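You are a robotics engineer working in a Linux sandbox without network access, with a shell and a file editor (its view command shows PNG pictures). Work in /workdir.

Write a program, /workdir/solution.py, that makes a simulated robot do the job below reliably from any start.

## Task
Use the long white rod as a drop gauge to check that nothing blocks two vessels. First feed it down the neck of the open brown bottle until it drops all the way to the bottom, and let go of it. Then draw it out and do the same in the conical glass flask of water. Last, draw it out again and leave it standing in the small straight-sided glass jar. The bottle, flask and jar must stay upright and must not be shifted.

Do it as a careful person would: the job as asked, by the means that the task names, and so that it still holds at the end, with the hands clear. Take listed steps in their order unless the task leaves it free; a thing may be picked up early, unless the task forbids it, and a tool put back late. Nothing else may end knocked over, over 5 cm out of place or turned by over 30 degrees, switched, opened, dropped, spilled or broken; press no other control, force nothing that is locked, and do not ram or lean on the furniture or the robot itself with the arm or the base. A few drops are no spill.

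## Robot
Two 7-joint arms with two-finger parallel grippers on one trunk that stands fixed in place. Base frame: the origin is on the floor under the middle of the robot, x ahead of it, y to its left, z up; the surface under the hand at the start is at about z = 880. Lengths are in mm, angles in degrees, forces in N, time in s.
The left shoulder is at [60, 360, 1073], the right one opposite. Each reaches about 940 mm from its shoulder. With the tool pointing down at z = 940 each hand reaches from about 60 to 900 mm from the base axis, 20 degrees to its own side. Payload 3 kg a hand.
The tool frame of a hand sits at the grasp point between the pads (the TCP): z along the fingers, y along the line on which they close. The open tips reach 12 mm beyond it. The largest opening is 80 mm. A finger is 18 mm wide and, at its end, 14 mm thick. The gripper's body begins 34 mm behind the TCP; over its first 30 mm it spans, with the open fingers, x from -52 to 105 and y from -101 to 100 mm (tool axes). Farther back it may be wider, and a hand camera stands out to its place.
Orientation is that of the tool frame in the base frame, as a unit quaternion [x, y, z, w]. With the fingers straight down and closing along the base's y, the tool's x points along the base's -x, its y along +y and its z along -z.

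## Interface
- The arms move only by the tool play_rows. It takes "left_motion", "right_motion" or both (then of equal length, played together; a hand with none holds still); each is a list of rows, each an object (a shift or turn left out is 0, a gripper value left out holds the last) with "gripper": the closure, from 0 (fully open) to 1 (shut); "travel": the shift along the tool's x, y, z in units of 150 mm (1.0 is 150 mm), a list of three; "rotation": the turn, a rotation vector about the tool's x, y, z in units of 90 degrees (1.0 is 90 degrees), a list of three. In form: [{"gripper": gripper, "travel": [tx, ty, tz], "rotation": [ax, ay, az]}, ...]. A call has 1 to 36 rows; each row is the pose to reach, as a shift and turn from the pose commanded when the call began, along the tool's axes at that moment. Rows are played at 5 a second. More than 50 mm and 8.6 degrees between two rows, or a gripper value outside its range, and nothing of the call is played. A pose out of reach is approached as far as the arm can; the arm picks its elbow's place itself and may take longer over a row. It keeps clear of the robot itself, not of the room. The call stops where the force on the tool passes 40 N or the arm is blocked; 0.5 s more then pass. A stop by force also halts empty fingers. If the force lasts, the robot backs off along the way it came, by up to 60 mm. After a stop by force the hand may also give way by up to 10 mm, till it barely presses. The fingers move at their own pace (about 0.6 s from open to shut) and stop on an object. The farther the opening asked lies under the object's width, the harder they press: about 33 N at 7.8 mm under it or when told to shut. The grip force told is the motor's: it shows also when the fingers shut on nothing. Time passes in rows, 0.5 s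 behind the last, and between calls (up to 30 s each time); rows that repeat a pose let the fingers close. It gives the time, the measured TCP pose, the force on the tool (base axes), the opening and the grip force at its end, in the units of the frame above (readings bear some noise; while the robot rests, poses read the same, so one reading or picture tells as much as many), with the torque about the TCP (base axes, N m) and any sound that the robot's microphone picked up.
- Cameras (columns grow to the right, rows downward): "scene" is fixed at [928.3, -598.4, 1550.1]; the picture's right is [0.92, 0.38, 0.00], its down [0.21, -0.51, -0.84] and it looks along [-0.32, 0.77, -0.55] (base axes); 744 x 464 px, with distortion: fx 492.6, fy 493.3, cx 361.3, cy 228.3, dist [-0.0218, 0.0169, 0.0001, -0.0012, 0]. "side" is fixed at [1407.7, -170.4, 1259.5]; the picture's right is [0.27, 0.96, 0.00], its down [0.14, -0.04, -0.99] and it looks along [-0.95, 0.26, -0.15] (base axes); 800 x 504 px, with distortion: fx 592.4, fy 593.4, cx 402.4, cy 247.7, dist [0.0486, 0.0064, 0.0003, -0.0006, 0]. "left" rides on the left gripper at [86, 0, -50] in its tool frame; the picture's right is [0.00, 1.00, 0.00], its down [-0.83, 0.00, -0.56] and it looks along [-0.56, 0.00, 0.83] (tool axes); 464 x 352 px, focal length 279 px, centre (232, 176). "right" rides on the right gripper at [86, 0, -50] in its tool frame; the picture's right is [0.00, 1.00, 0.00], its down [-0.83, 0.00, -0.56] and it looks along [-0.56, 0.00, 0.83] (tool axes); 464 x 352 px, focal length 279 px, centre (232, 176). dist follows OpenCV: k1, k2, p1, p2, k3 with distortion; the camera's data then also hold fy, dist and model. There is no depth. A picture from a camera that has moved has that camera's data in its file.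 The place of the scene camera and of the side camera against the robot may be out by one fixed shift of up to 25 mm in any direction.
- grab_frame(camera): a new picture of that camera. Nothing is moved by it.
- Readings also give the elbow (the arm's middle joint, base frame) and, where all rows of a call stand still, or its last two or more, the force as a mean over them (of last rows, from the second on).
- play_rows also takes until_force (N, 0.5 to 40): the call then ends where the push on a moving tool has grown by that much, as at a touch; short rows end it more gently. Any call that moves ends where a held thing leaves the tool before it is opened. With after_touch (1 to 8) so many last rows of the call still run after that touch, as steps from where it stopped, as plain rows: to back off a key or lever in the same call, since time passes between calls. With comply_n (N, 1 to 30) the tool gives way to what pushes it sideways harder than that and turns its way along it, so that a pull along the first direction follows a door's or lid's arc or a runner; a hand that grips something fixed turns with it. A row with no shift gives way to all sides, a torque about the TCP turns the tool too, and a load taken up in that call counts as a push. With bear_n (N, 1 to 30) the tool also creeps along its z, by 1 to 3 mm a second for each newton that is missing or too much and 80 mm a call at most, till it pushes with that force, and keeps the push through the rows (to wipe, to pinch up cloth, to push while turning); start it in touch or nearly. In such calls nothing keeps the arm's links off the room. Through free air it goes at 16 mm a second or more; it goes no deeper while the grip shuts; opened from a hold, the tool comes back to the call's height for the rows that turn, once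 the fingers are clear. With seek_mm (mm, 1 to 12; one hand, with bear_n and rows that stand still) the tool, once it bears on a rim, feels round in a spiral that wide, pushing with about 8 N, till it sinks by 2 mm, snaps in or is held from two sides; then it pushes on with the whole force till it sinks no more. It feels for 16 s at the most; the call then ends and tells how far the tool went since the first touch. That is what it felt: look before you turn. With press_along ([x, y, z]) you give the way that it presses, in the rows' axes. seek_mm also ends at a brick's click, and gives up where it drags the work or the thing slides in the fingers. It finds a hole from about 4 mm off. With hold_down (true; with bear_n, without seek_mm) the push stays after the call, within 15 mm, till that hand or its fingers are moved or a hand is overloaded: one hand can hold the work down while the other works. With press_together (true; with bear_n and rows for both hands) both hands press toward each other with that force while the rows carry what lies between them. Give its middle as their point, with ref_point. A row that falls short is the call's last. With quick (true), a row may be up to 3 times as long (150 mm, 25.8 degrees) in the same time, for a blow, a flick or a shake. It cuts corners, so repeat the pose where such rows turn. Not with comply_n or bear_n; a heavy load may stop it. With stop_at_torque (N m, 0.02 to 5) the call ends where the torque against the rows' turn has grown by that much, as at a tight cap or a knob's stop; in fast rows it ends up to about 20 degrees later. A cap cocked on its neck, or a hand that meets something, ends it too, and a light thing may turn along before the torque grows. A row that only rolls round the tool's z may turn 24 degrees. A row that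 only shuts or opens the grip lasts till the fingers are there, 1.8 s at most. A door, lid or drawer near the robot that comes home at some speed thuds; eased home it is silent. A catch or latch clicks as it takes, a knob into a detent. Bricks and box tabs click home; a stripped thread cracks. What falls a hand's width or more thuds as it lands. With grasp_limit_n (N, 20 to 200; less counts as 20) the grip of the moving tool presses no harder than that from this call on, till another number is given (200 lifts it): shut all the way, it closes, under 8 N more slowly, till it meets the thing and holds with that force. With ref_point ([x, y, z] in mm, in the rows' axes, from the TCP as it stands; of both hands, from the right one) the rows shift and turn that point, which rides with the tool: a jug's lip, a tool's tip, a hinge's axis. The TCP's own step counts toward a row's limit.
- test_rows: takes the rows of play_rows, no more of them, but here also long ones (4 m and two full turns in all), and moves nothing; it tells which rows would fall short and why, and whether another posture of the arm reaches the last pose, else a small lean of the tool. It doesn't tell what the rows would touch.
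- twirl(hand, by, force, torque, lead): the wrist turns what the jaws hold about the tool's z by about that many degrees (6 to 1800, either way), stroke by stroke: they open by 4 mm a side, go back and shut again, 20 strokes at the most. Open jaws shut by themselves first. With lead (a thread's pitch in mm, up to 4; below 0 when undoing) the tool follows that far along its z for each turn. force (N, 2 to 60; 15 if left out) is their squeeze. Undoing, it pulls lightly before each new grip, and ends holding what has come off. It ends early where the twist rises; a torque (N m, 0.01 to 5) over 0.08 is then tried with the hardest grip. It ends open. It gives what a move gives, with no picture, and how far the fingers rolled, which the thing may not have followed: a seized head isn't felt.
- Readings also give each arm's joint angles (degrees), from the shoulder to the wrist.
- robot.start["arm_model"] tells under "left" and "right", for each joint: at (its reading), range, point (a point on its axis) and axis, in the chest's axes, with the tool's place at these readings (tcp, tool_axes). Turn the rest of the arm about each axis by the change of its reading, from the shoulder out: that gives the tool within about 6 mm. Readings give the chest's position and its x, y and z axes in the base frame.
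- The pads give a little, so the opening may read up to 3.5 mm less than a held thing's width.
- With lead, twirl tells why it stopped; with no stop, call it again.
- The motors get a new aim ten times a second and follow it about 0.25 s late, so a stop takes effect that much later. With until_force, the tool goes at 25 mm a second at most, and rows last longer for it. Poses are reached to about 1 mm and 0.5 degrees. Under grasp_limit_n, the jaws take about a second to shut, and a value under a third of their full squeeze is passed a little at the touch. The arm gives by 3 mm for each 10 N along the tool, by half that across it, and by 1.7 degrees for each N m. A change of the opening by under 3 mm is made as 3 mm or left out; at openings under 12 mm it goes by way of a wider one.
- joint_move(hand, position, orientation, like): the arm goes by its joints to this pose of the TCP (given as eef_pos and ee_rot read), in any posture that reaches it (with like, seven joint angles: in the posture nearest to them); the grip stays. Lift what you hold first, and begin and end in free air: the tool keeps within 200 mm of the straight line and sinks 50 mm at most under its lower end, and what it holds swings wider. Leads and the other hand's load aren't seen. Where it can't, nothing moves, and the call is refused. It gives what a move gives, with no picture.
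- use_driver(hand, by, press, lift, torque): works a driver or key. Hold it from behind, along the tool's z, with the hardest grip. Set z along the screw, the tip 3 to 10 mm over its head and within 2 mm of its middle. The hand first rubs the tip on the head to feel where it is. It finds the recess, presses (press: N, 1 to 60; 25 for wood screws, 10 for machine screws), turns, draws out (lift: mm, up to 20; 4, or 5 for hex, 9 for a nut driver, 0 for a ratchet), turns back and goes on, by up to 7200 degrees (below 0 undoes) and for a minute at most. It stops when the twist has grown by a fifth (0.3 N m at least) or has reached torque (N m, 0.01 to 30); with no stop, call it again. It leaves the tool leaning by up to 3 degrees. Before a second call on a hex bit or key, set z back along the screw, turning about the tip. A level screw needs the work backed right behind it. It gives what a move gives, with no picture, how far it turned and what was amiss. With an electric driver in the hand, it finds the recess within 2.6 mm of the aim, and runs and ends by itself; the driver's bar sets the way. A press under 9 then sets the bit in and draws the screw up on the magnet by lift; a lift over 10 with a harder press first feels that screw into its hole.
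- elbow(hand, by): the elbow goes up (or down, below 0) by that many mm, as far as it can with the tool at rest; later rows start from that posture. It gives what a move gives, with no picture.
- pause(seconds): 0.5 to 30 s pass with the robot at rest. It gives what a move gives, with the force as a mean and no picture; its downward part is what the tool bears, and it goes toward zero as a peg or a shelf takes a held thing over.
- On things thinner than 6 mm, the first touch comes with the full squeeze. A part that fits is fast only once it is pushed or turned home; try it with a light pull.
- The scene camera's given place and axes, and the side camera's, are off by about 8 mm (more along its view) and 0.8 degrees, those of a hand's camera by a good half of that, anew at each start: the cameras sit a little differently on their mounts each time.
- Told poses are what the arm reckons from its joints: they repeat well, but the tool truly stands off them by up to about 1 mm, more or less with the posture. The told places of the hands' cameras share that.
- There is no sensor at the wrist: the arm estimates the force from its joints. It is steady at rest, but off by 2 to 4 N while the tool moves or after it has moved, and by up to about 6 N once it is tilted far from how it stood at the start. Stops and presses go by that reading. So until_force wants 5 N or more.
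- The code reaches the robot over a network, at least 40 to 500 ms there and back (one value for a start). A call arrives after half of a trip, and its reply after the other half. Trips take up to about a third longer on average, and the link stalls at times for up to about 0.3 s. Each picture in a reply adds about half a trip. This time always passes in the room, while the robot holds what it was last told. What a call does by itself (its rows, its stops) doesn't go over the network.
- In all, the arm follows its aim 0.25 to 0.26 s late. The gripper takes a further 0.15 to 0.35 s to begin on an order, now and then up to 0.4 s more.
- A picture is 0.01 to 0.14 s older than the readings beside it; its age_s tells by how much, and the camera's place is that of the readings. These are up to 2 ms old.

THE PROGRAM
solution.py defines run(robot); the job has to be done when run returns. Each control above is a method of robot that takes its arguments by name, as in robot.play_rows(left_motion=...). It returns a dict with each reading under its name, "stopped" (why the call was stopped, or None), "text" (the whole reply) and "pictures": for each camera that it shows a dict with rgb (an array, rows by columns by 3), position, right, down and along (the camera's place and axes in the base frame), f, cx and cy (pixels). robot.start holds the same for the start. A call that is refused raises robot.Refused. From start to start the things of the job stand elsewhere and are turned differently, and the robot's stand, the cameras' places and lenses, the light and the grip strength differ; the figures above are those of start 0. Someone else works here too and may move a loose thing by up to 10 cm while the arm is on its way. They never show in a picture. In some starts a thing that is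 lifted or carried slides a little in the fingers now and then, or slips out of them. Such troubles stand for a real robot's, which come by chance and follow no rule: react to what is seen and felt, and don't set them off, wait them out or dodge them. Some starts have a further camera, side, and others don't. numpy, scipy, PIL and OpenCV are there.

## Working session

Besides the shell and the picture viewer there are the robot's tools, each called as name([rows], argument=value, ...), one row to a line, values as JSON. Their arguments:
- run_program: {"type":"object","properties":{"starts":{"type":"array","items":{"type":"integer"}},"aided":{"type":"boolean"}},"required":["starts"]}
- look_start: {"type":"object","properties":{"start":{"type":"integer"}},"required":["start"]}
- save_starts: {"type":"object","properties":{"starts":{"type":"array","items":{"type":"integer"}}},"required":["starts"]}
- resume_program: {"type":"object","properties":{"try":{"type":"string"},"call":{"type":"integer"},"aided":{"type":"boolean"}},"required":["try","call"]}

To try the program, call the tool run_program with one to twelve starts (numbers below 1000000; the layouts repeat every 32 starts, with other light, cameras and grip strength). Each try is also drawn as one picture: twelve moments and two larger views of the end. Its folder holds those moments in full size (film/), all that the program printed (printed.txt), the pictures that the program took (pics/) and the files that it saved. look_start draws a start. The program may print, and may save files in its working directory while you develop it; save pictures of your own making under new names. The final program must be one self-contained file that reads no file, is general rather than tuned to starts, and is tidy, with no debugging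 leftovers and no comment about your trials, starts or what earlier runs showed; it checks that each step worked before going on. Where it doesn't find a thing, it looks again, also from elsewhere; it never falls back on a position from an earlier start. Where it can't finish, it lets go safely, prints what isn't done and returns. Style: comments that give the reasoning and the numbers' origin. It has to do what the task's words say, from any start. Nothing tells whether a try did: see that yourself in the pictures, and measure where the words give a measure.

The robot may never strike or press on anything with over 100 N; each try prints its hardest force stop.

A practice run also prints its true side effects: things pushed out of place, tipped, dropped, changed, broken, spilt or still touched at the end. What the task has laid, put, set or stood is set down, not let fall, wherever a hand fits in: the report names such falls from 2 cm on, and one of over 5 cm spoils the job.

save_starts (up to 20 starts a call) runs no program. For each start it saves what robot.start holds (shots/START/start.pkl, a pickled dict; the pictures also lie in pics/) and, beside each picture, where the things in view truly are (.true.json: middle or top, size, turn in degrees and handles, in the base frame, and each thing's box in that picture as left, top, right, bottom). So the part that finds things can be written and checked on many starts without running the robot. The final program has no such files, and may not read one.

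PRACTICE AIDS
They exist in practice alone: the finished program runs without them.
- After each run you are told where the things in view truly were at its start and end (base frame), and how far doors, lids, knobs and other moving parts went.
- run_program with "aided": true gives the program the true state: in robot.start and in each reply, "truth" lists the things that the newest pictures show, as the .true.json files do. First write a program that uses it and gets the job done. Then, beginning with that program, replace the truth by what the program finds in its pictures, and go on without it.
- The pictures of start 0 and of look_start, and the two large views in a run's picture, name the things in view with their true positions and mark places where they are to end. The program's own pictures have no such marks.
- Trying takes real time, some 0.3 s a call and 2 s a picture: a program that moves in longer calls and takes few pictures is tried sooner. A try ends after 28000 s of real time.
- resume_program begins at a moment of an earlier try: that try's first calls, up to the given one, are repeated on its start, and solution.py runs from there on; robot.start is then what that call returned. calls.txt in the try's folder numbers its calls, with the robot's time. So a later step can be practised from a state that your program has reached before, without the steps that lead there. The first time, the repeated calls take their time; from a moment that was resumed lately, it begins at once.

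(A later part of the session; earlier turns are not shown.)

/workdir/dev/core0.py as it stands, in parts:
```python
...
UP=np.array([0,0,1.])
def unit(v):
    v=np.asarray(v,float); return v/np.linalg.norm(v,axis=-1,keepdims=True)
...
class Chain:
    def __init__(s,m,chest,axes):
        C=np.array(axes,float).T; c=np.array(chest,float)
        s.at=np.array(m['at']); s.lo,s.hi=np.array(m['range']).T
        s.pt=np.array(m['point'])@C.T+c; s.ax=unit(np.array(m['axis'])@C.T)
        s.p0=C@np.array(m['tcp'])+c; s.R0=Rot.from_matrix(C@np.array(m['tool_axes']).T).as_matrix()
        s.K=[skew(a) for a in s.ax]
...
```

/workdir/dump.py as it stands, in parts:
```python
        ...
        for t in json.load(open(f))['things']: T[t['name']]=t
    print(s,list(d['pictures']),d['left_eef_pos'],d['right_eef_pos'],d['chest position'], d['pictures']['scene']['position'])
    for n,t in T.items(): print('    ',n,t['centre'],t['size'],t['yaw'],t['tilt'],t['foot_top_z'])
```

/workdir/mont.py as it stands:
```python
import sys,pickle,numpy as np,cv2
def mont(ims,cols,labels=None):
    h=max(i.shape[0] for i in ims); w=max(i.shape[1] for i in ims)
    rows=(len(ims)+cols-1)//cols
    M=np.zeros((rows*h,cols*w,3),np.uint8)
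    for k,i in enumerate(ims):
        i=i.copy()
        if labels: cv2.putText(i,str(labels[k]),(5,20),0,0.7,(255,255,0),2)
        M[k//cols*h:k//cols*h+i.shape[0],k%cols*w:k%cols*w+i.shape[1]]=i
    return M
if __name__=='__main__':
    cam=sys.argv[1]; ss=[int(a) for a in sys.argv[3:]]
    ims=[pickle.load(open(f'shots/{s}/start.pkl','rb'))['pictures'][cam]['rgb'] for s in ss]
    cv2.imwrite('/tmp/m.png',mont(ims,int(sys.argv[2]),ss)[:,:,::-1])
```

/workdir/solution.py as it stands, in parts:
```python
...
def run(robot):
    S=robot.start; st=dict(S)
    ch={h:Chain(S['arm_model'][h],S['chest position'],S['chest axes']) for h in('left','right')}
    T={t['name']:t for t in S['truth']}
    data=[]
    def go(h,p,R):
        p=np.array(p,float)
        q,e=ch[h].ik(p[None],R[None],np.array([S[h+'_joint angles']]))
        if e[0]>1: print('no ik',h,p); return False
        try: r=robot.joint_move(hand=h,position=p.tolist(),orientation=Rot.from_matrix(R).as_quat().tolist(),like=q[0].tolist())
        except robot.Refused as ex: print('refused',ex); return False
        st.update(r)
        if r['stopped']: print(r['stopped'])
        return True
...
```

View /tmp/m.png

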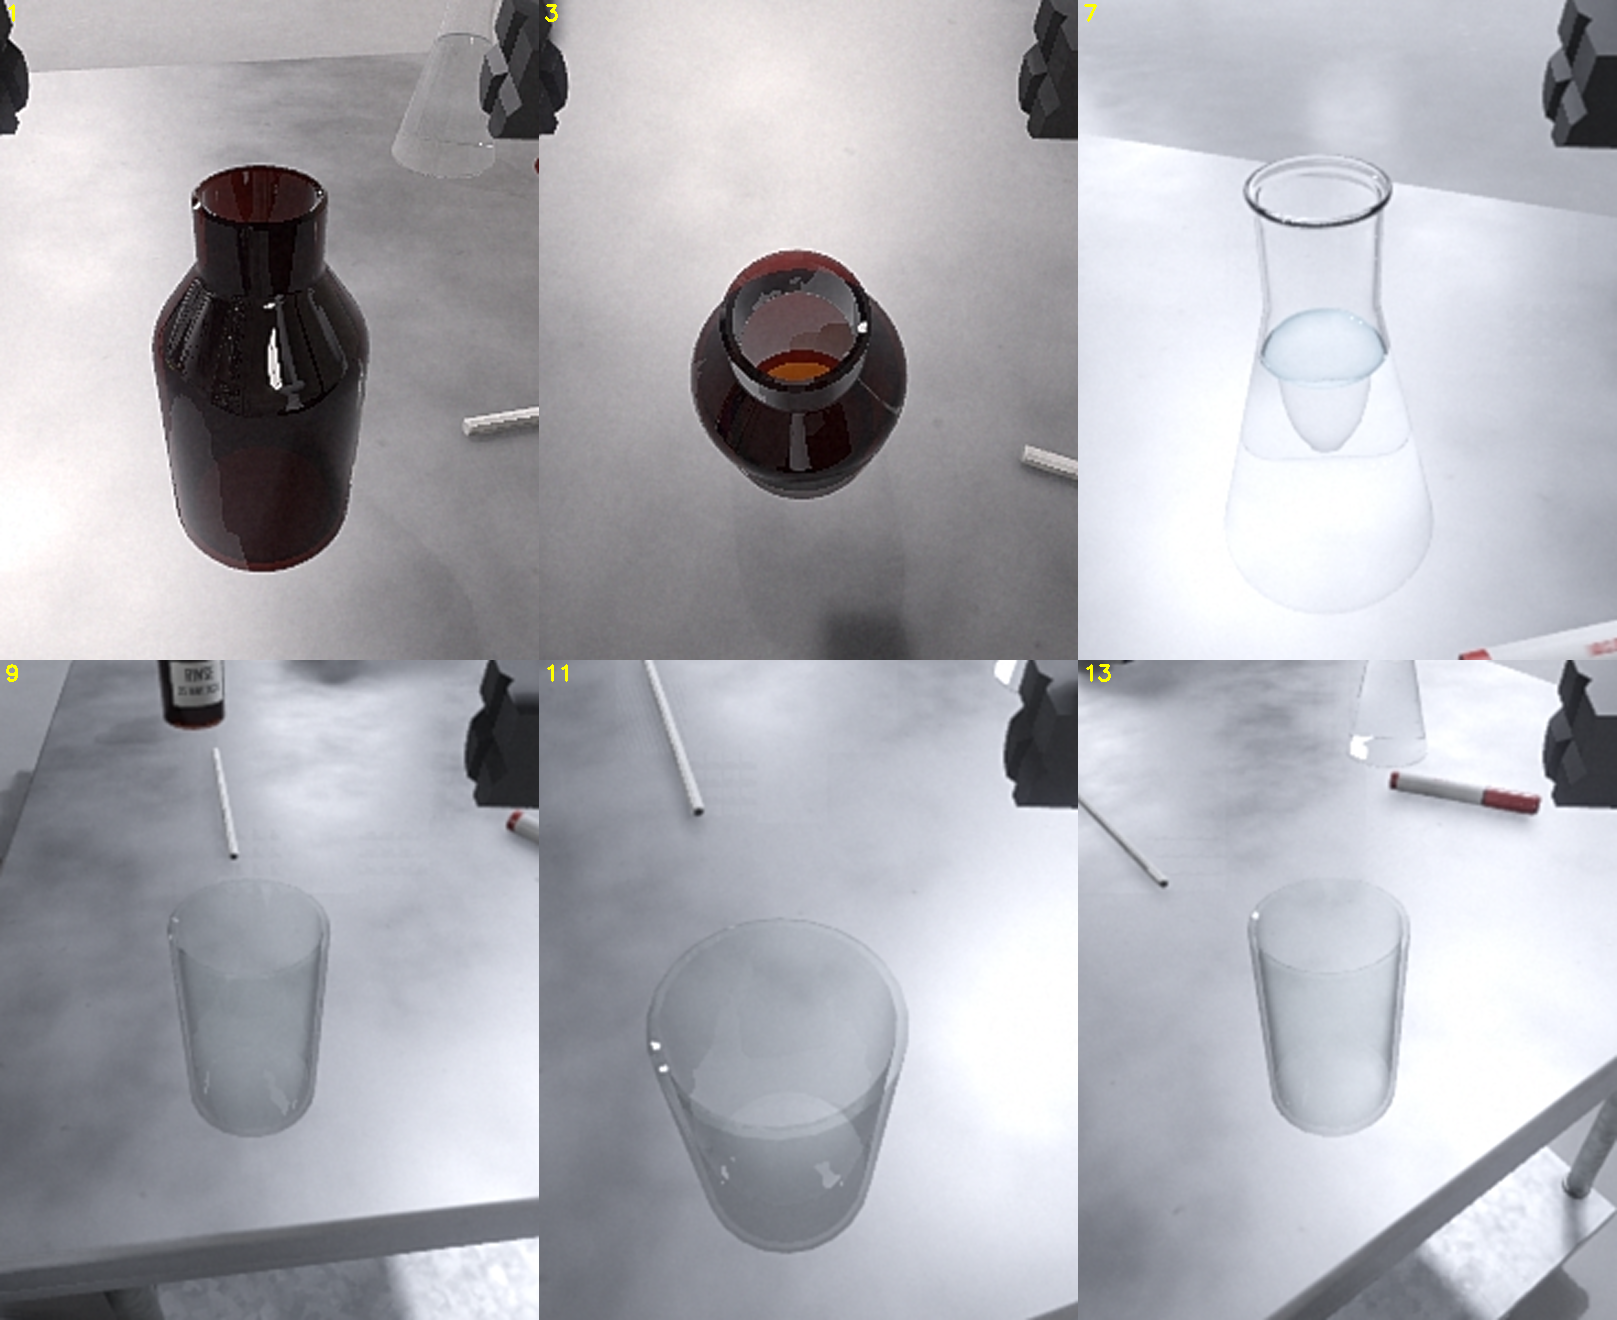

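View /tmp/m2.png

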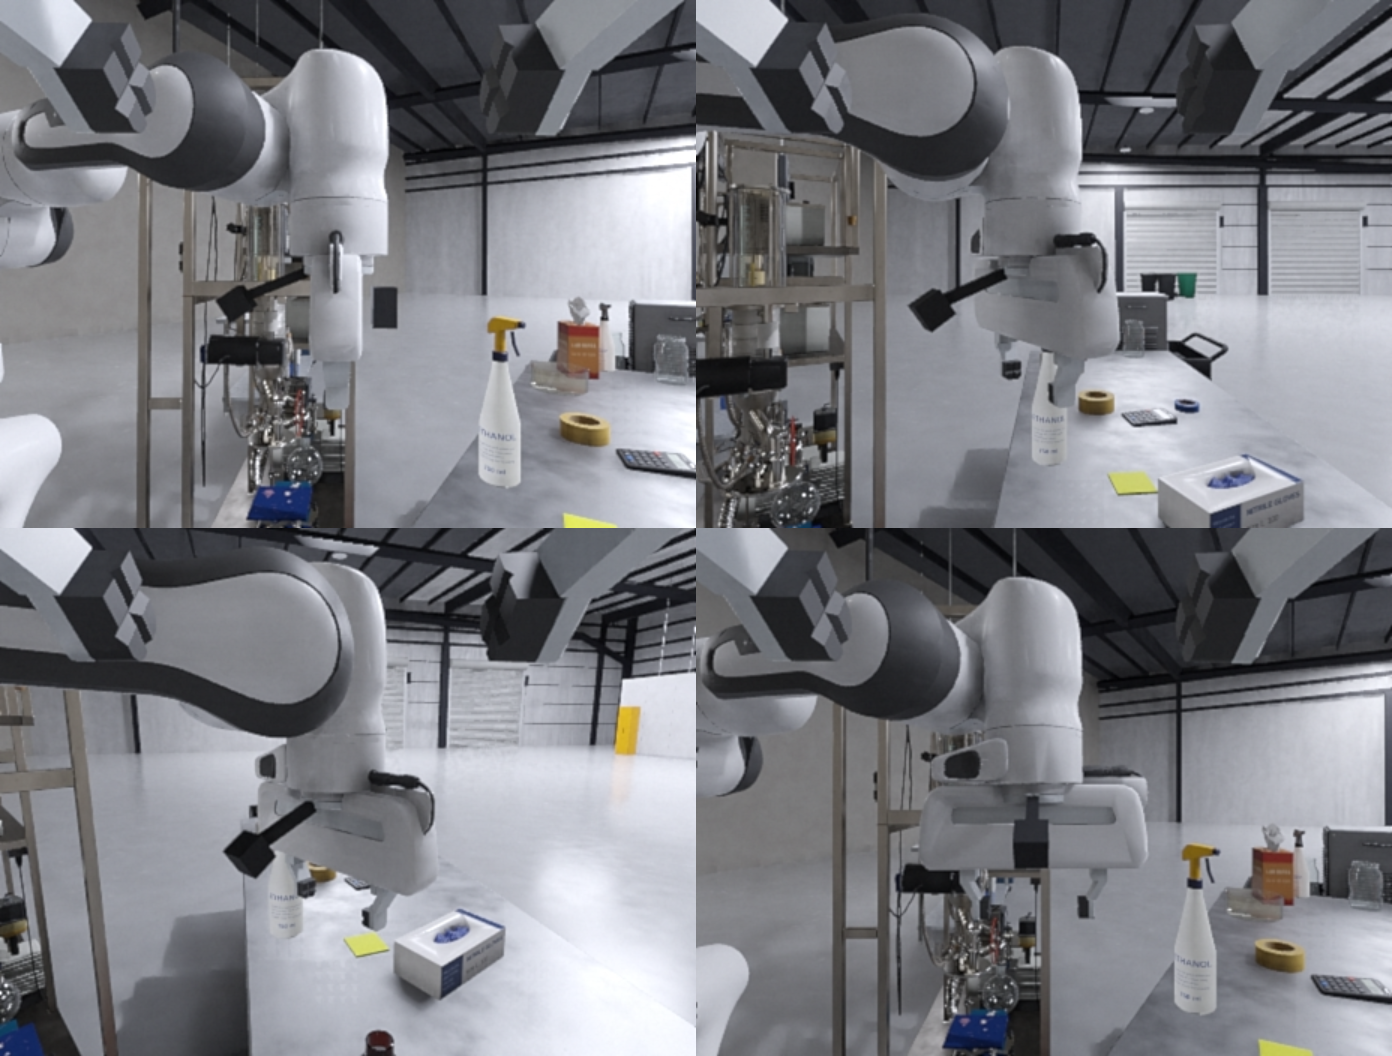

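```bash
cd /workdir; cat > dev/prof.py <<'E'
import sys; sys.path[:0]=['/workdir/dev','/workdir']
from core0 import *
import pickle,cv2,glob
from scipy.ndimage import map_coordinates,gaussian_filter
from scipy.optimize import least_squares
from mont import mont
def campose(pic,m):
    R=np.stack([pic['right'],pic['down'],pic['along']],1)
    return pic['position']+R@m[:3],R@Rot.from_rotvec(np.radians(m[3:6])).as_matrix()
def proj(pic,m,P):
    c,R=campose(pic,m); X=(P-c)@R; return X[...,:2]/X[...,2:]*pic['f']+[pic['cx']-.5,pic['cy']-.5]
def samples(prof,c,cam):
    # returns (segment idx, frac, theta) of outer outline
    out=[]
    for k in range(len(prof)-1):
        L=np.hypot(*(prof[k+1]-prof[k])); n=int(L//4)
        for f in (np.arange(n)+.5)/max(n,1):
            out+=[(k,f,1,np.nan),(k,f,-1,np.nan)]
    for k in range(len(prof)):
        n=int(2*np.pi*prof[k,1]/4)
        for t in np.arange(n)*2*np.pi/n: out.append((min(k,len(prof)-2),float(k==len(prof)-1),0,t))
    S=np.array(out); P,T=points(prof,S,c,cam); ok=np.isfinite(P).all(1); S,P=S[ok],P[ok]
    zs=np.linspace(0,prof[-1,0],200); rs=np.interp(zs,*prof.T)
    t=(c[2]+zs[None]-cam[2])/(P[:,2:]-cam[2]); Q=cam[:2]+t[...,None]*(P[:,None,:2]-cam[:2])
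    ins=(rs-np.linalg.norm(Q-c[:2],axis=2)).max(1)
    return S[ins<0.12]
def points(prof,S,c,cam):
    k=S[:,0].astype(int); zr=prof[k]+S[:,1:2]*(prof[k+1]-prof[k]); z,r=zr.T
    sl=(prof[k+1,1]-prof[k,1])/(prof[k+1,0]-prof[k,0]); v=cam-c; d=np.hypot(v[0],v[1]); az=np.arctan2(v[1],v[0])
    with np.errstate(invalid='ignore'): th=np.where(S[:,2]==0,S[:,3],S[:,2]*np.arccos((r+sl*(v[2]-z))/d))+az
    e=np.stack([np.cos(th),np.sin(th),0*th],1)
    P=c+r[:,None]*e+z[:,None]*UP
    T=np.where(S[:,2:3]==0,np.cross(UP,e),sl[:,None]*e+UP)
    return P,T
def normals(pic,m,P,T,c):
    uv=proj(pic,m,P); t=unit(proj(pic,m,P+.1*T)-uv); n=np.stack([-t[:,1],t[:,0]],1)
    ax=proj(pic,m,np.c_[np.tile(c[:2],(len(P),1)),P[:,2]]); n*=np.sign(((uv-ax)*n).sum(1))[:,None]
    return uv,n
def visible(uv): return (uv[:,0]>8)&(uv[:,0]<456)&(uv[:,1]>8)&(uv[:,1]<344)&~((uv[:,1]>245)&(np.abs(uv[:,0]-232)>80))
def gray(pic): return pic['rgb'].astype(float).mean(2)
def strip(g,uv,n,offs):
    X=uv[:,None]+offs[None,:,None]*n[:,None]; t=np.stack([-n[:,1],n[:,0]],1)
    return np.mean([map_coordinates(g,[X[...,1]+k*t[:,1:],X[...,0]+k*t[:,:1]],order=3,mode='nearest',prefilter=False) for k in(-1,0,1)],0)
def load(d):
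    D=pickle.load(open(d+'/data.pkl','rb')); T={t['name']:t for t in D['start']['truth']}
    V=[x for x in D['data'] if x['tag']!='hand']+[dict(cam=h,pic=D['start']['pictures'][h],tag='start') for h in('left','right')]
    for v in V: v['g']=gray(v['pic'])
    return T,V
if __name__=='__main__':
  for d in sorted(glob.glob('runs/00[45]*')):
    T,V=load(d); c0=np.array(T['lab bottle']['centre'][:2]+[880.])
    def un(x): return dict(left=x[:7],right=x[7:14]),c0+[x[14],x[15],0],np.array([[0,x[16]],[x[17],35],[x[18],35],[x[19],x[20]],[136,x[20]]])
    x0=np.r_[np.zeros(16),33,3,92,115,18]; x=x0.copy(); sg=np.r_[[4,4,4,.4,.4,.4,.5]*2,.3,.3,1,1,5,5,2]
    for it,rg in enumerate((12,8,4,3,2,2)):
        m,c,prof=un(x); obs=[]
        for v in V:
            pic=v['pic']; cam=campose(pic,m[v['cam']])[0]
            if (c-cam)@pic['along']<100: continue
            S=samples(prof,c,cam); P,Tn=points(prof,S,c,cam); uv,n=normals(pic,m[v['cam']],P,Tn,c); ok=visible(uv)
            if ok.sum()<20: continue
            S,uv,n=S[ok],uv[ok],n[ok]; offs=np.arange(-rg,rg+.01,.1)
            G=np.gradient(strip(v['g'],uv,n,offs),axis=1); k=G.argmax(1); ok=(G.max(1)>1.2)&(k>0)&(k<len(offs)-1)
            obs.append((v,S[ok],(uv+offs[k][:,None]*n)[ok],n[ok]))
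        def f(x):
            m,c,prof=un(x); r=[(x-x0)/sg]
            for v,S,uv,n in obs:
                mm=m[v['cam']]; P,_=points(prof,S,c,campose(v['pic'],mm)[0])
                r.append(np.nan_to_num(((proj(v['pic'],mm,P)-uv)*n).sum(1)+mm[6])/.8)
            return np.concatenate(r)
        s=least_squares(f,x,loss='soft_l1' if it<3 else 'arctan',x_scale=sg,max_nfev=15); x=s.x
    print(d,len(obs),'med',np.median(np.abs(s.fun[21:]))*.8,'\n L',x[:7].round(2),'R',x[7:14].round(2),x[14:].round(1))
    pickle.dump(un(x)[0],open(d+'/mount.pkl','wb'))
E
time python3 dev/prof.py
```

```text
runs/004_start0 12 med 0.1230819255475098 
 L [-0.83 -0.11 -8.66 -0.2  -0.14 -0.59 -0.28] R [-2.37 -4.16  1.92 -0.3   0.26  0.17 -0.41] [  0.2  -0.8  31.8   4.   87.6 116.3  18.4]
runs/004_start18 11 med 0.15933742255918162 
 L [ 0.2  -1.06 -2.91  0.71 -0.33  0.3  -0.36] R [ 2.13 -0.51 11.96 -0.12  0.18  0.05 -0.72] [ -0.2   0.7  32.    4.4  88.  115.9  18.4]
runs/004_start25 13 med 0.14512635317941638 
 L [-0.59 -3.79  1.95 -0.32 -0.08 -0.23 -0.47] R [-2.33  0.49  6.98  0.02  0.11  0.05 -0.44] [ 1.200e+00 -1.000e-01  3.250e+01  3.500e+00  8.820e+01  1.151e+02
  1.840e+01]
runs/004_start7 11 med 0.1904084644370896 
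 L [ 6.44  2.45  6.5   0.12 -0.04  0.06 -0.3 ] R [-1.11  2.38  0.84  0.12 -0.17 -0.04 -0.69] [-1.00e-01  7.00e-01  3.27e+01  3.80e+00  8.78e+01  1.16e+02  1.84e+01]
runs/005_start26 6 med 0.2717339414040309 
 L [ 0.59 -3.67 -5.77  0.19 -0.73  0.08 -0.31] R [ 8.75 -0.99 -0.6   0.09  0.09 -0.02 -0.28] [  0.   -1.6  32.9   4.3  88.1 115.5  18.4]
runs/005_start4 8 med 0.18377007422663844 
 L [-3.15 -2.51 -6.2  -0.07  0.04 -0.3  -0.25] R [-10.75   1.37   1.51  -0.08  -0.11  -0.12  -0.51] [ 1.000e-01 -8.000e-01  3.290e+01  4.200e+00  8.760e+01  1.162e+02
  1.840e+01]
real	0m10.348s
user	0m19.273s
sys	0m0.130s
```

```bash
cd /workdir; cat > z2.py <<'E'
import pickle,sys,cv2,numpy as np
from mont import mont
ims=[]
for s,h in [(7,'left'),(3,'left'),(10,'right')]:
    im=pickle.load(open(f'shots/{s}/start.pkl','rb'))['pictures'][h]['rgb']
    g=(255*(im/255.)**0.6).astype(np.uint8)
    a=np.concatenate([g[240:,:150],g[240:,314:]],1)
    ims.append(cv2.resize(a,None,fx=5,fy=5,interpolation=cv2.INTER_CUBIC))
cv2.imwrite('/tmp/m.png',mont(ims,1)[:,:,::-1])
E
python3 z2.py
```

```text
(no output)
```

View /tmp/m.png

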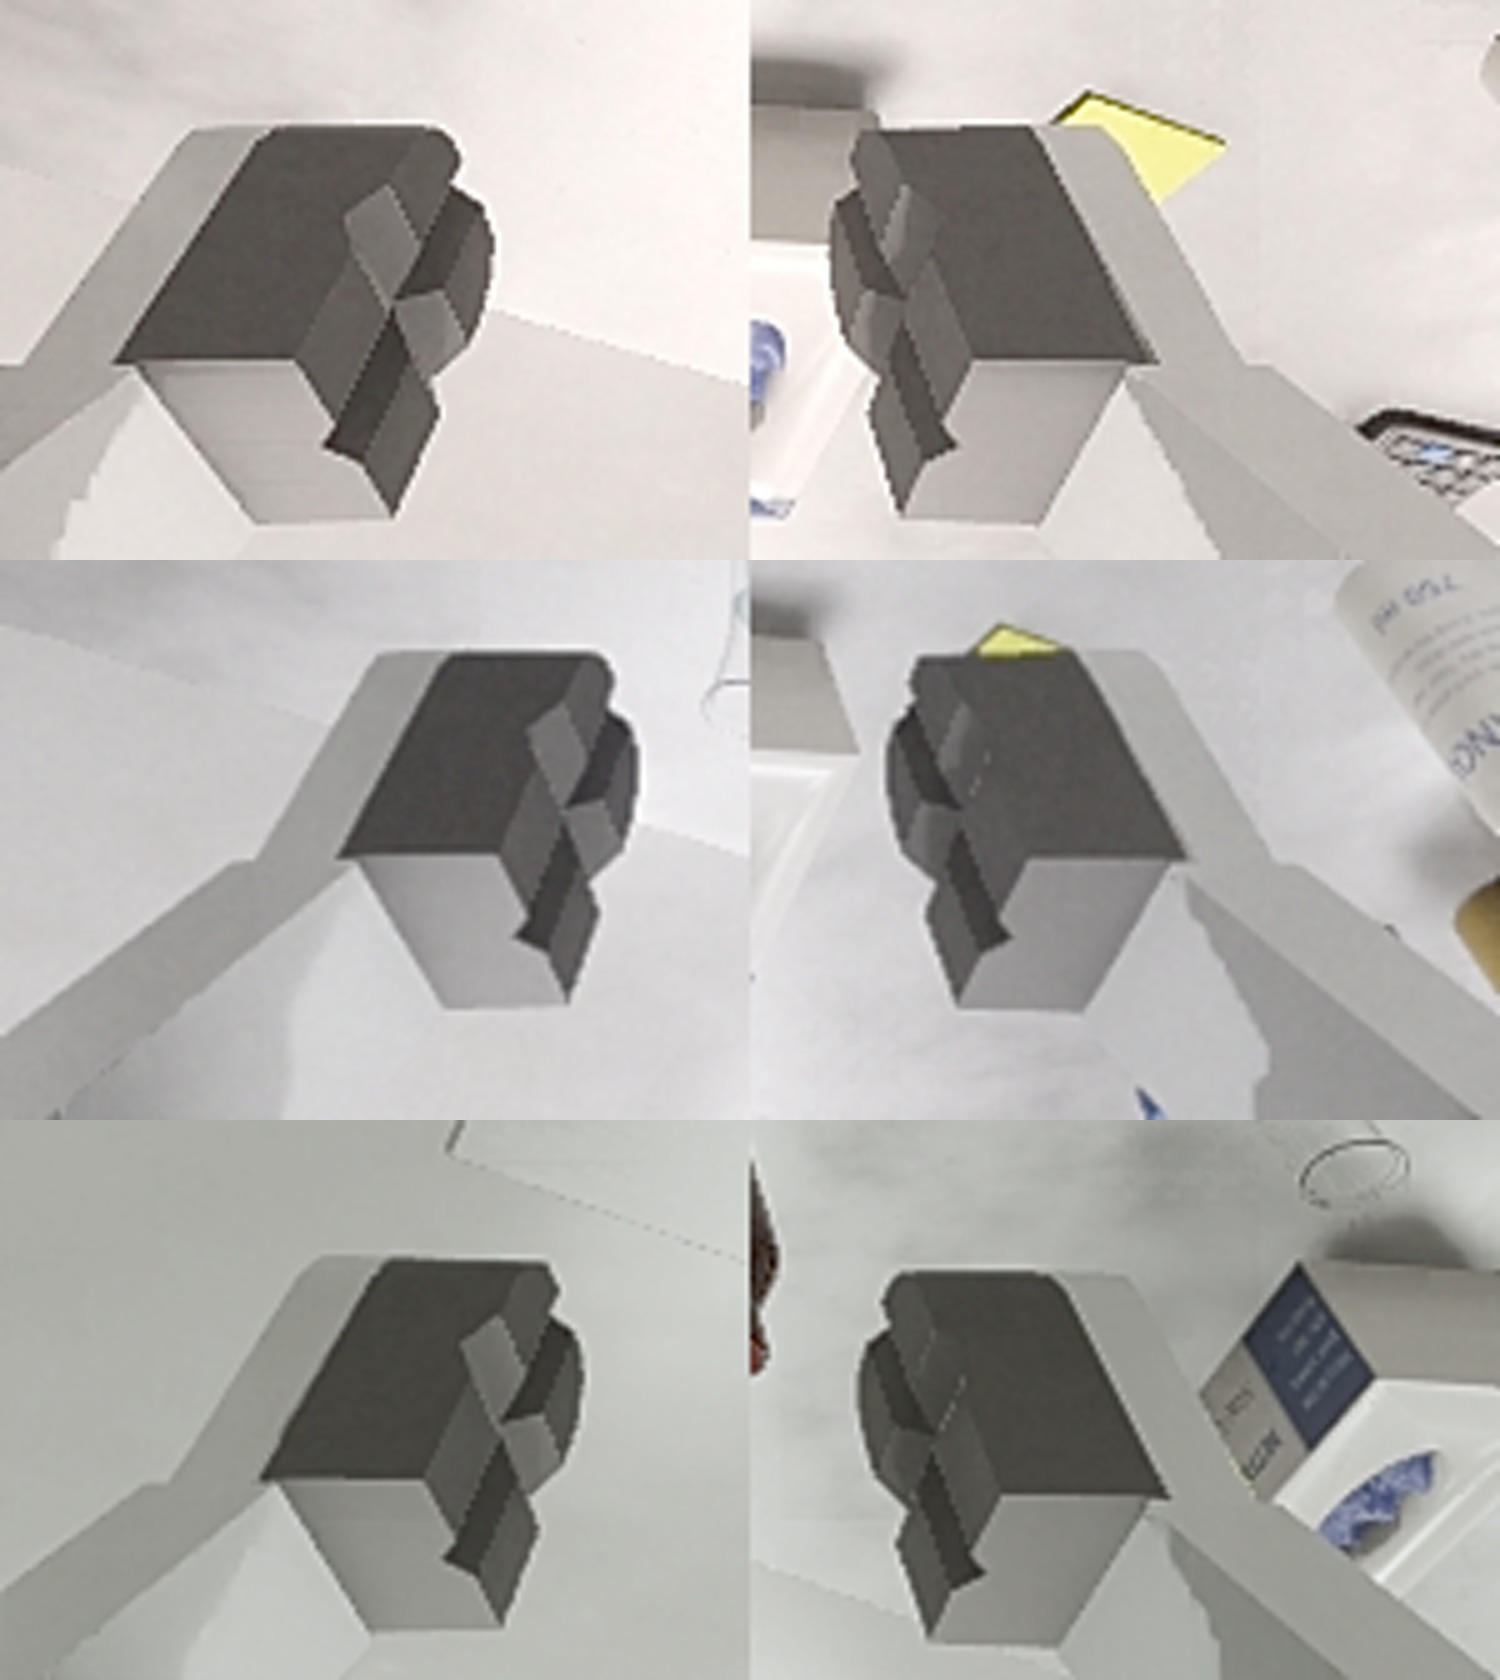

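```bash
cd /workdir; cat > dev/p1_base.py <<'E'
"""Gauge a bottle and a flask with a rod, then leave the rod standing in a jar.

The vessels are light and the arms feel nothing under some 5 N, so the rod has to pass the
necks untouched: all aiming is done by sight, and force only tells of the bottom.

 1. Both hand cameras survey the bench and are calibrated on the way.
 2. One hand pinches the rod off the bench and passes it to the other, which takes it by its
    end and at a slant. A hand pointing straight down cannot reach far at that height; a
    slanted one can, and its body still stays above the other vessels.
 3. Over each vessel the free hand's camera checks where the rod's tip and the mouth really
    are. The rod is fed down until it is felt to stand, let go, and looked at.

Lengths are in mm and angles in degrees, in the base frame unless a comment says otherwise.
"""
import itertools

import cv2
import numpy as np
from scipy.optimize import least_squares
from scipy.spatial.transform import Rotation

X, Y, Z = np.eye(3)

# The rod's size, as listed for the thing.
ROD_LENGTH = 200.0
ROD_RADIUS = 4.0
# Standing in the flask the rod sticks out by 58 mm. A grip 28 mm under its top leaves the
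# finger tips 15 mm over the rim, and as much rod behind the pads in case it slides.
GRIP_BELOW_TOP = 28.0
# Angles between rod and fingers to choose from: small ones keep the wrist high, large ones
# reach far.
SLANTS = (30.0, 40.0, 50.0)
# Gap between the rod's tip and a rim, before it goes in and after it is out.
HOVER = 25.0
# From the robot's description: the widest opening, and how far the tips pass the TCP.
WIDE_OPEN = 80.0
FINGER_TIP = 12.0
# Opening round the rod: 14 mm of room a side.
AJAR = 36.0
# The arm's force estimate wanders by up to 6 N, so a touch has to be more than that.
TOUCH = 7.0


class Trouble(Exception):
    """A step did not work out; the job looks at the rod again and goes on from there."""


class Vessel:
    """An upright vessel of revolution. Heights count from the bench."""

    def __init__(self, name, profile, bore, neck, floor):
        self.name = name
        self.profile = np.array(profile, float)  # (height, outer radius), bottom to top
        self.height = self.profile[-1, 0]
        self.bore = bore    # inner radius of the mouth
        self.neck = neck    # height of the middle of the narrow part
        self.floor = floor  # height of the inner bottom
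        self.foot = None    # middle of the underside, once it is found

    def at(self, height):
        return self.foot + np.multiply.outer(height, Z)


def make_vessels():
    """Overall sizes are the things' listed ones; the rest is measured on their outlines."""
    return (Vessel("bottle", [(0, 32.5), (4, 35), (88, 35), (116, 18.4), (136, 18.4)], 15.5, 126, 4),
            Vessel("flask", [(0, 39), (4, 42), (102, 16.5), (145, 16.5)], 15.0, 124, 3),
            Vessel("jar", [(0, 33), (110, 33)], 30.0, 110, 7))


# ------------------------------------------------------------------------------ geometry

def norm(v):
    return np.linalg.norm(v, axis=-1)


def unit(v):
    return v / np.maximum(norm(v), 1e-9)[..., None]


def dot(a, b):
    return (a * b).sum(-1)


def turned(rot, v):
    return (rot @ v[..., None])[..., 0]


def heading(azimuth, elevation=0.0):
    a, e = np.broadcast_arrays(np.radians(azimuth), np.radians(elevation))
    return np.stack([np.cos(a) * np.cos(e), np.sin(a) * np.cos(e), np.sin(e)], -1)


def azimuth_of(v):
    return np.degrees(np.arctan2(v[..., 1], v[..., 0]))


def frame(z, y):
    """Axes, as columns, with z along `z` and y as near to `y` as it can be."""
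    x = unit(np.cross(y, z))
    z = np.broadcast_to(unit(z), x.shape)
    return np.stack([x, np.cross(z, x), z], -1)


def grid(*values):
    """All combinations of the given values, one flat array for each."""
    return [a.ravel() for a in np.meshgrid(*values, indexing="ij")]


def along(rod, distance):
    """Points of a rod, given as its (top, tip) ends, at distances from its top."""
    top, tip = rod[..., :1, :], rod[..., 1:, :]
    return top + (tip - top) * (np.asarray(distance, float) / ROD_LENGTH)[:, None]


def slanted_grip(slant):
    """The rod's ends in the tool frame when it is held by its top, tip to the camera's side."""
    axis = np.array([np.sin(np.radians(slant)), 0.0, np.cos(np.radians(slant))])
    return np.outer([-GRIP_BELOW_TOP, ROD_LENGTH - GRIP_BELOW_TOP], axis)


def hold_pose(held, tip, axis, jaw):
    """Tool pose that puts a held rod's tip at `tip` and the rod along `axis`, with the jaws
    closing along `jaw`."""
    rot = frame(axis, jaw) @ frame(held[1] - held[0], Y).T
    return tip - rot @ held[1], rot


# ---------------------------------------------------------------------------- the arms

class Arm:
    """Kinematics and bulk of one arm, with its latest readings. Works on batches of postures."""

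    def __init__(self, name, start):
        self.name = name
        model = start["arm_model"][name]
        chest, axes = np.array(start["chest position"]), np.array(start["chest axes"]).T
        self.zero = np.array(model["at"])
        self.low, self.high = np.array(model["range"]).T
        self.points = np.array(model["point"]) @ axes.T + chest
        self.axes = unit(np.array(model["axis"]) @ axes.T)
        self.cross = np.cross(np.eye(3), self.axes[:, None])
        self.tcp = axes @ model["tcp"] + chest
        self.tool_axes = Rotation.from_matrix(axes @ np.array(model["tool_axes"]).T).as_matrix()
        self.shoulder = self.points[0]
        self.outward = np.sign(self.shoulder[1])
        self._build_balls()
        self.read(start)

    def read(self, reply):
        self.q = np.array(reply[self.name + "_joint angles"])
        self.pos = np.array(reply[self.name + "_eef_pos"])
        self.rot = Rotation.from_quat(reply[self.name + "_ee_rot"]).as_matrix()
        self.opening = reply[self.name + "_opening"]

    def _build_balls(self):
        """Cover the arm with balls: the hand after the robot's description, the links after
        their look in the cameras, taken as wide on both sides as on the wider one."""
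        shoulder, _, upper, elbow, wrist = self.points[:5]
        fore = self.axes[4] * np.sign(self.axes[4] @ (wrist - elbow))
        balls = [(1, shoulder + f * (upper - shoulder), 70) for f in (0.35, 0.7, 1.0)]
        balls += [(2, elbow + s * self.axes[3], 65) for s in (-55, 55)]
        balls += [(4, wrist - d * fore, 62) for d in (380, 300, 225)]
        balls += [(4, wrist - d * fore + s * self.axes[5], r)
                  for d, r in ((150, 50), (75, 52), (0, 62)) for s in (-58, 58)]
        self.links_end = len(balls)
        hand = [(0, 0, z, 50) for z in (-250, -207, -165, -125)]
        hand += [(10, y, -120, 34) for y in (-68, 68)]
        hand += [(0, y, z, 27) for y in range(-78, 79, 26) for z in (-58, -85)]
        hand += [(-36, 0, -58, 27), (55, 0, -82, 18), (92, 0, -60, 26)]
        balls += [(6, self.tcp + self.tool_axes @ b[:3], b[3]) for b in hand]
        self.ball_link, self.ball_at, self.ball_radius = (np.array(c) for c in zip(*balls))

    def links(self, q):
        """Turn and shift of every link from the model's posture."""
        angle = np.radians(q - self.zero)[..., None, None]
        step = np.eye(3) + np.sin(angle) * self.cross + (1 - np.cos(angle)) * (self.cross @ self.cross)
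        rots, shifts = [step[:, 0]], [self.points[0] - step[:, 0] @ self.points[0]]
        for i in range(1, 7):
            shifts.append(shifts[-1] + turned(rots[-1], self.points[i] - step[:, i] @ self.points[i]))
            rots.append(rots[-1] @ step[:, i])
        return np.stack(rots, 1), np.stack(shifts, 1)

    def tool(self, q):
        rots, shifts = self.links(q)
        return rots[:, 6] @ self.tcp + shifts[:, 6], rots[:, 6] @ self.tool_axes

    def balls(self, q, opening, held=None):
        """Centres and radii for arm and hand, then four for the fingers, then the held rod's."""
        rots, shifts = self.links(q)
        body = turned(rots[:, self.ball_link], self.ball_at) + shifts[:, self.ball_link]
        extra = [(0, s * (opening / 2 + y), z, r) for s in (-1, 1) for y, z, r in ((7, 1, 11), (13, -20, 13))]
        if held is not None:
            extra += [(*p, 7) for p in along(held, np.linspace(3, ROD_LENGTH - 3, 14))]
        extra = np.array(extra)
        extra_at = self.tcp + extra[:, :3] @ self.tool_axes.T
        rest = turned(rots[:, 6:], extra_at) + shifts[:, 6:]
        return np.concatenate([body, rest], 1), np.concatenate([self.ball_radius, extra[:, 3]])

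    def solve(self, pos, rot, q, rounds):
        """Damped least squares from the postures q. A radian weighs as much as 300 mm."""
        q = np.array(q, float)
        miss = np.full(len(q), np.inf)
        live = np.arange(len(q))
        for _ in range(rounds):
            rots, shifts = self.links(q[live])
            tcp = rots[:, 6] @ self.tcp + shifts[:, 6]
            twist = rot[live] @ (rots[:, 6] @ self.tool_axes).transpose(0, 2, 1)
            error = np.hstack([pos[live] - tcp, 300 * Rotation.from_matrix(twist).as_rotvec()])
            miss[live] = norm(error)
            axes, points = turned(rots, self.axes), turned(rots, self.points) + shifts
            jac_t = np.concatenate([np.cross(axes, tcp[:, None] - points), 300 * axes], 2)
            gram = jac_t.transpose(0, 2, 1) @ jac_t + (20 + miss[live])[:, None, None] * np.eye(6)
            step = np.degrees(jac_t @ np.linalg.solve(gram, error[..., None]))[..., 0]
            step /= np.maximum(1, np.abs(step).max(1, keepdims=True) / 20)
            q[live] = np.clip(q[live] + step, self.low + 4, self.high - 4)
            live = live[miss[live] > 0.1]
            if not len(live):
                break
        return q, miss < 0.5

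    def follow(self, pos, rot, first=None):
        """Postures along each of N paths of K tool poses, and what each path costs (inf if it
        is out of reach). Without `first` the start posture is free: the best of several."""
        count = len(pos)
        if first is None:
            # Elbow up, arm turned toward the wrist's place, wrist in each of its usual ways.
            wrists = ((0, 60, 0), (-70, 50, 60), (70, 50, -60), (0, 60, -150))
            first = np.tile([(0, -10, 0, 100, *w) for w in wrists], (count, 1)).astype(float)
            pos, rot = np.repeat(pos, len(wrists), 0), np.repeat(rot, len(wrists), 0)
            wrist = pos[:, 0] - 207 * rot[:, 0, :, 2]
            first[:, 0] = azimuth_of(wrist - self.shoulder) * self.axes[0, 2]
        q, cost = np.zeros(pos.shape[:2] + (7,)), np.zeros(len(pos))
        live, last = np.arange(len(pos)), np.broadcast_to(first, (len(pos), 7))
        for k in range(pos.shape[1]):
            last, reached = self.solve(pos[live, k], rot[live, k], last, 25 if k else 40)
            q[live, k] = last
            cost[live] = np.maximum(cost[live], np.where(reached, self.strain(last), np.inf))
            keep = np.isfinite(cost[live])
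            live, last = live[keep], last[keep]
            if not len(live):
                break
        best = cost.reshape(count, -1).argmin(1) + np.arange(count) * (len(pos) // count)
        return q[best], cost[best]

    def strain(self, q):
        """0 for an easy posture, above 1 near a joint's end. The arm is at full stretch with
        the elbow at 27 degrees, and folds the camera onto the forearm past 140 at the wrist."""
        spare = np.minimum(q - self.low, self.high - q)
        cost = (np.maximum(0, 1 - spare / 20) ** 2).sum(1) * 4
        cost += 3 * np.maximum(0, (62 - q[:, 3]) / 25) ** 2
        cost += (q[:, 2] / 90) ** 2 + 0.5 * (q[:, 4] / 120) ** 2 + 0.3 * (q[:, 6] / 150) ** 2
        return np.where((q[:, 3] < 35) | (q[:, 5] > 140), np.inf, cost)
E
cat > dev/p3_motion.py <<'E'


# ------------------------------------------------------------------ moving without touching

class Cell:
    """The two arms, what is known to stand round them, and moves that keep clear of it."""

    def __init__(self, robot):
        self.robot = robot
        self.arms = [Arm(name, robot.start) for name in ("left", "right")]
        self.bench = 880.0  # from the robot's description; refined by sight and by touch
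        self.vessels = make_vessels()
        self.holder = None  # the arm that has the rod
        self.held = None    # then the rod's (top, tip) in that arm's tool frame
        self.resting = None  # else its (top, tip) in the base frame, if known
        self.random = np.random.default_rng(0)

    def other(self, arm):
        return self.arms[arm is self.arms[0]]

    def call(self, control, **arguments):
        reply = getattr(self.robot, control)(**arguments)
        for arm in self.arms:
            if arm.name + "_eef_pos" in reply:
                arm.read(reply)
        return reply

    def carried(self):
        """The held rod's ends in the base frame."""
        return self.holder.pos + self.held @ self.holder.rot.T

    def body(self, arm, q=None, with_rod=True):
        held = self.held if with_rod and arm is self.holder else None
        return arm.balls(arm.q[None] if q is None else q, arm.opening, held)

    def room_gap(self, arm, centres, radii):
        """Least gap, for each posture, to the bench, the vessels and the robot's own stand."""
        over_bench = centres[..., 2] - radii - self.bench
        # The links stay 100 mm up, over such clutter as boxes; the fingers may reach the bench.
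        over_bench[:, :arm.links_end] -= 100
        over_bench[:, len(arm.ball_radius):] = np.inf
        gap = over_bench.min(1)
        for vessel in self.vessels:
            if vessel.foot is None:
                continue
            # A stack of discs, each as wide as the vessel is at the disc's lower face.
            levels = np.linspace(4, vessel.height, 8)
            widths = np.interp(levels[:-1], *vessel.profile.T) + 2
            offset = centres - vessel.foot
            aside = np.maximum(0, norm(offset[..., :2])[..., None] - widths)
            above = np.maximum(0, offset[..., 2:] - levels[1:])
            gap = np.minimum(gap, (np.hypot(aside, above).min(2) - radii).min(1))
        # The mast between the shoulders, with its head.
        return np.minimum(gap, (norm(centres[..., :2]) - radii).min(1) - 70)

    def gap(self, arm, q, opening=None, rod=True, partner=True):
        """Least gap of each posture to all that is known. `rod` and `partner` tell whether the
        rod and the other arm, as they are now, count."""
        held = self.held if rod and arm is self.holder else None
        centres, radii = arm.balls(q, arm.opening if opening is None else opening, held)
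        gap = self.room_gap(arm, centres, radii)
        if partner:
            gap = np.minimum(gap, ball_gap(centres, radii, *self.body(self.other(arm), None, rod)) - 10)
        if rod and self.resting is not None:
            points = along(self.resting, np.linspace(3, ROD_LENGTH - 3, 14))
            gap = np.minimum(gap, ball_gap(centres, radii, points[None], np.full(14, 7)))
        return gap

    def rate(self, arm, pos, rot, first=None, least=5.0, **what):
        """Postures and costs of N paths of tool poses; a path with gaps under `least` is out."""
        q, cost = arm.follow(pos, rot, first)
        live = np.flatnonzero(np.isfinite(cost))
        if len(live):
            gap = self.gap(arm, q[live].reshape(-1, 7), **what).reshape(len(live), -1).min(1)
            cost[live] += np.where(gap < least, np.inf, 3 * np.maximum(0, 1 - (gap - least) / 25) ** 2)
        return q, cost

    # ---- far moves, by the joints

    def leg_gap(self, arm, start, end):
        """How far straight joint moves stay inside their margin: 25 mm, less next to their
        ends, which may well be close to something."""
        share = np.linspace(0, 1, 2 + int(min(40, np.abs(end - start).max() / 3)))
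        q = start[:, None] + share[:, None] * (end - start)[:, None]
        gap = self.gap(arm, q.reshape(-1, 7)).reshape(q.shape[:2])
        tcp = arm.tool(q.reshape(-1, 7))[0].reshape(q.shape[:2] + (3,))
        margin = np.minimum(25, np.minimum(gap[:, :1] + 0.15 * norm(tcp - tcp[:, :1]),
                                           gap[:, -1:] + 0.15 * norm(tcp - tcp[:, -1:])) - 3)
        return (gap - margin).min(1)

    def route(self, arm, goal):
        """Postures to pass on the way to `goal`: none if the straight way is clear, else one
        or two of many drawn near it, higher up or closer in. None if there is no way."""
        if self.leg_gap(arm, arm.q[None], goal[None])[0] >= 0:
            return [goal]
        share = self.random.choice([0.0, 0.5, 1.0], 60)[:, None]
        near = arm.q + share * (goal - arm.q)
        pos, rot = arm.tool(near)
        pos = pos + self.random.uniform((-90, -90, 10), (90, 90, 200), pos.shape)
        pos -= self.random.uniform(0, 0.3, (len(pos), 1)) * (pos - arm.shoulder) * (1, 1, 0)
        via, reached = arm.solve(pos, rot, near, 20)
        via = np.vstack([via[reached], self.rest_postures(arm)])
        via = via[self.gap(arm, via) > 25]
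        if not len(via):
            return None
        start, end = np.broadcast_to(arm.q, via.shape), np.broadcast_to(goal, via.shape)
        out, back = via[self.leg_gap(arm, start, via) >= 0], via[self.leg_gap(arm, via, end) >= 0]
        pairs = sorted(itertools.product(out, back), key=lambda p: norm(np.diff([arm.q, *p, goal], axis=0)).sum()
                       + 30 * (p[0] != p[1]).any())
        for a, b in pairs[:40]:
            if (a == b).all():
                return [a, goal]
            if self.leg_gap(arm, a[None], b[None])[0] >= 0:
                return [a, b, goal]
        return None

    def travel(self, arm, goal):
        """Bring the arm to a posture. False if there is no clear way or the robot declines."""
        route = self.route(arm, goal)
        if route is None:
            return False
        for end in route:
            for q in self.short_legs(arm, arm.q, end):
                pos, rot = arm.tool(q[None])
                try:
                    reply = self.call("joint_move", hand=arm.name, position=pos[0].tolist(), like=q.tolist(),
                                      orientation=Rotation.from_matrix(rot[0]).as_quat().tolist())
                except self.robot.Refused:
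                    return False
                self.check(arm, reply)
        return True

    def short_legs(self, arm, start, end):
        """Halve a joint move until it keeps well within what joint_move allows (200 mm off the
        straight line, 50 mm under its lower end), so that it goes the way that was checked."""
        share = np.linspace(0, 1, 9)[:, None]
        tcp = arm.tool(start + share * (end - start))[0]
        off_line = norm(tcp - tcp[0] - share * (tcp[-1] - tcp[0])).max()
        if off_line < 120 and tcp[:, 2].min() > min(tcp[0, 2], tcp[-1, 2]) - 30:
            return [end]
        middle = (start + end) / 2
        return self.short_legs(arm, start, middle) + self.short_legs(arm, middle, end)

    def travel_best(self, arm, q, cost):
        """Go to the start of the cheapest path that can be reached, and tell which it is."""
        for index in np.argsort(cost)[:6]:
            if np.isfinite(cost[index]) and self.travel(arm, q[index, 0]):
                return index
        raise Trouble(f"the {arm.name} arm finds no clear way")

    def rest_postures(self, arm):
        """Drawn in and up with the hand pointing forward and down, turned more or less outward."""
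        turn = arm.outward * arm.axes[0, 2] * np.array([20.0, 45.0, -5.0])
        return np.array([(t, -45, 0, 125, 0, 80, 0) for t in turn])

    def park(self, arm):
        for q in self.rest_postures(arm):
            if np.abs(arm.q - q).max() < 5 or (self.gap(arm, q[None])[0] > 25 and self.travel(arm, q)):
                return
        raise Trouble(f"the {arm.name} arm cannot get out of the way")

    # ---- near moves, in straight lines

    def check(self, arm, reply):
        """Raise if a move was cut short or has lost the rod."""
        if arm is self.holder and arm.opening < ROD_RADIUS:
            self.holder = None
            raise Trouble("the rod slipped out of the fingers")
        if reply["stopped"]:
            raise Trouble(f"the {arm.name} arm was stopped: {reply['stopped']}")

    def glide(self, arm, pos, rot, speed, touch=False):
        """Move the tool through poses at `speed` mm/s. With `touch` the move ends at a contact,
        and tells whether there was one."""
        pos = np.vstack([arm.pos, np.reshape(pos, (-1, 3))])
        rot = Rotation.from_matrix(np.vstack([arm.rot[None], np.reshape(rot, (-1, 3, 3))]))
        poses = []
        for k in range(1, len(pos)):
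            turn = (rot[k - 1].inv() * rot[k]).as_rotvec()
            # Five rows a second; a turn counts by the way that the rod's far end goes.
            steps = int(np.ceil(max(norm(pos[k] - pos[k - 1]), ROD_LENGTH * norm(turn), 0.01) * 5 / speed))
            poses += [(pos[k - 1] + s * (pos[k] - pos[k - 1]), rot[k - 1] * Rotation.from_rotvec(s * turn))
                      for s in np.arange(1, steps + 1) / steps]
        for first in range(0, len(poses), 36):
            back = Rotation.from_matrix(arm.rot).inv()
            rows = [{"travel": (back.apply(p - arm.pos) / 150).tolist(),
                     "rotation": ((back * r).as_rotvec(degrees=True) / 90).tolist()}
                    for p, r in poses[first:first + 36]]
            reply = self.call("play_rows", **{arm.name + "_motion": rows}, **({"until_force": TOUCH} if touch else {}))
            if touch and reply["stopped"] and not (arm is self.holder and arm.opening < ROD_RADIUS):
                return True
            self.check(arm, reply)
        return False

    def shift(self, arm, offset, speed, touch=False):
        return self.glide(arm, arm.pos + offset, arm.rot, speed, touch)

    def jaws(self, arm, opening):
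        """Open or shut; the repeated rows give the fingers their second to get there."""
        self.call("play_rows", **{arm.name + "_motion": [{"gripper": 1 - opening / WIDE_OPEN}] * 5})


def ball_gap(centres, radii, others, other_radii):
    """Least gap between two sets of balls, for each posture."""
    square = dot(centres, centres)[:, :, None] + dot(others, others)[:, None] - 2 * centres @ others.transpose(0, 2, 1)
    return (np.sqrt(np.maximum(square, 0)) - radii[:, None] - other_radii).min((1, 2))
E
```

```text
(no output)
```

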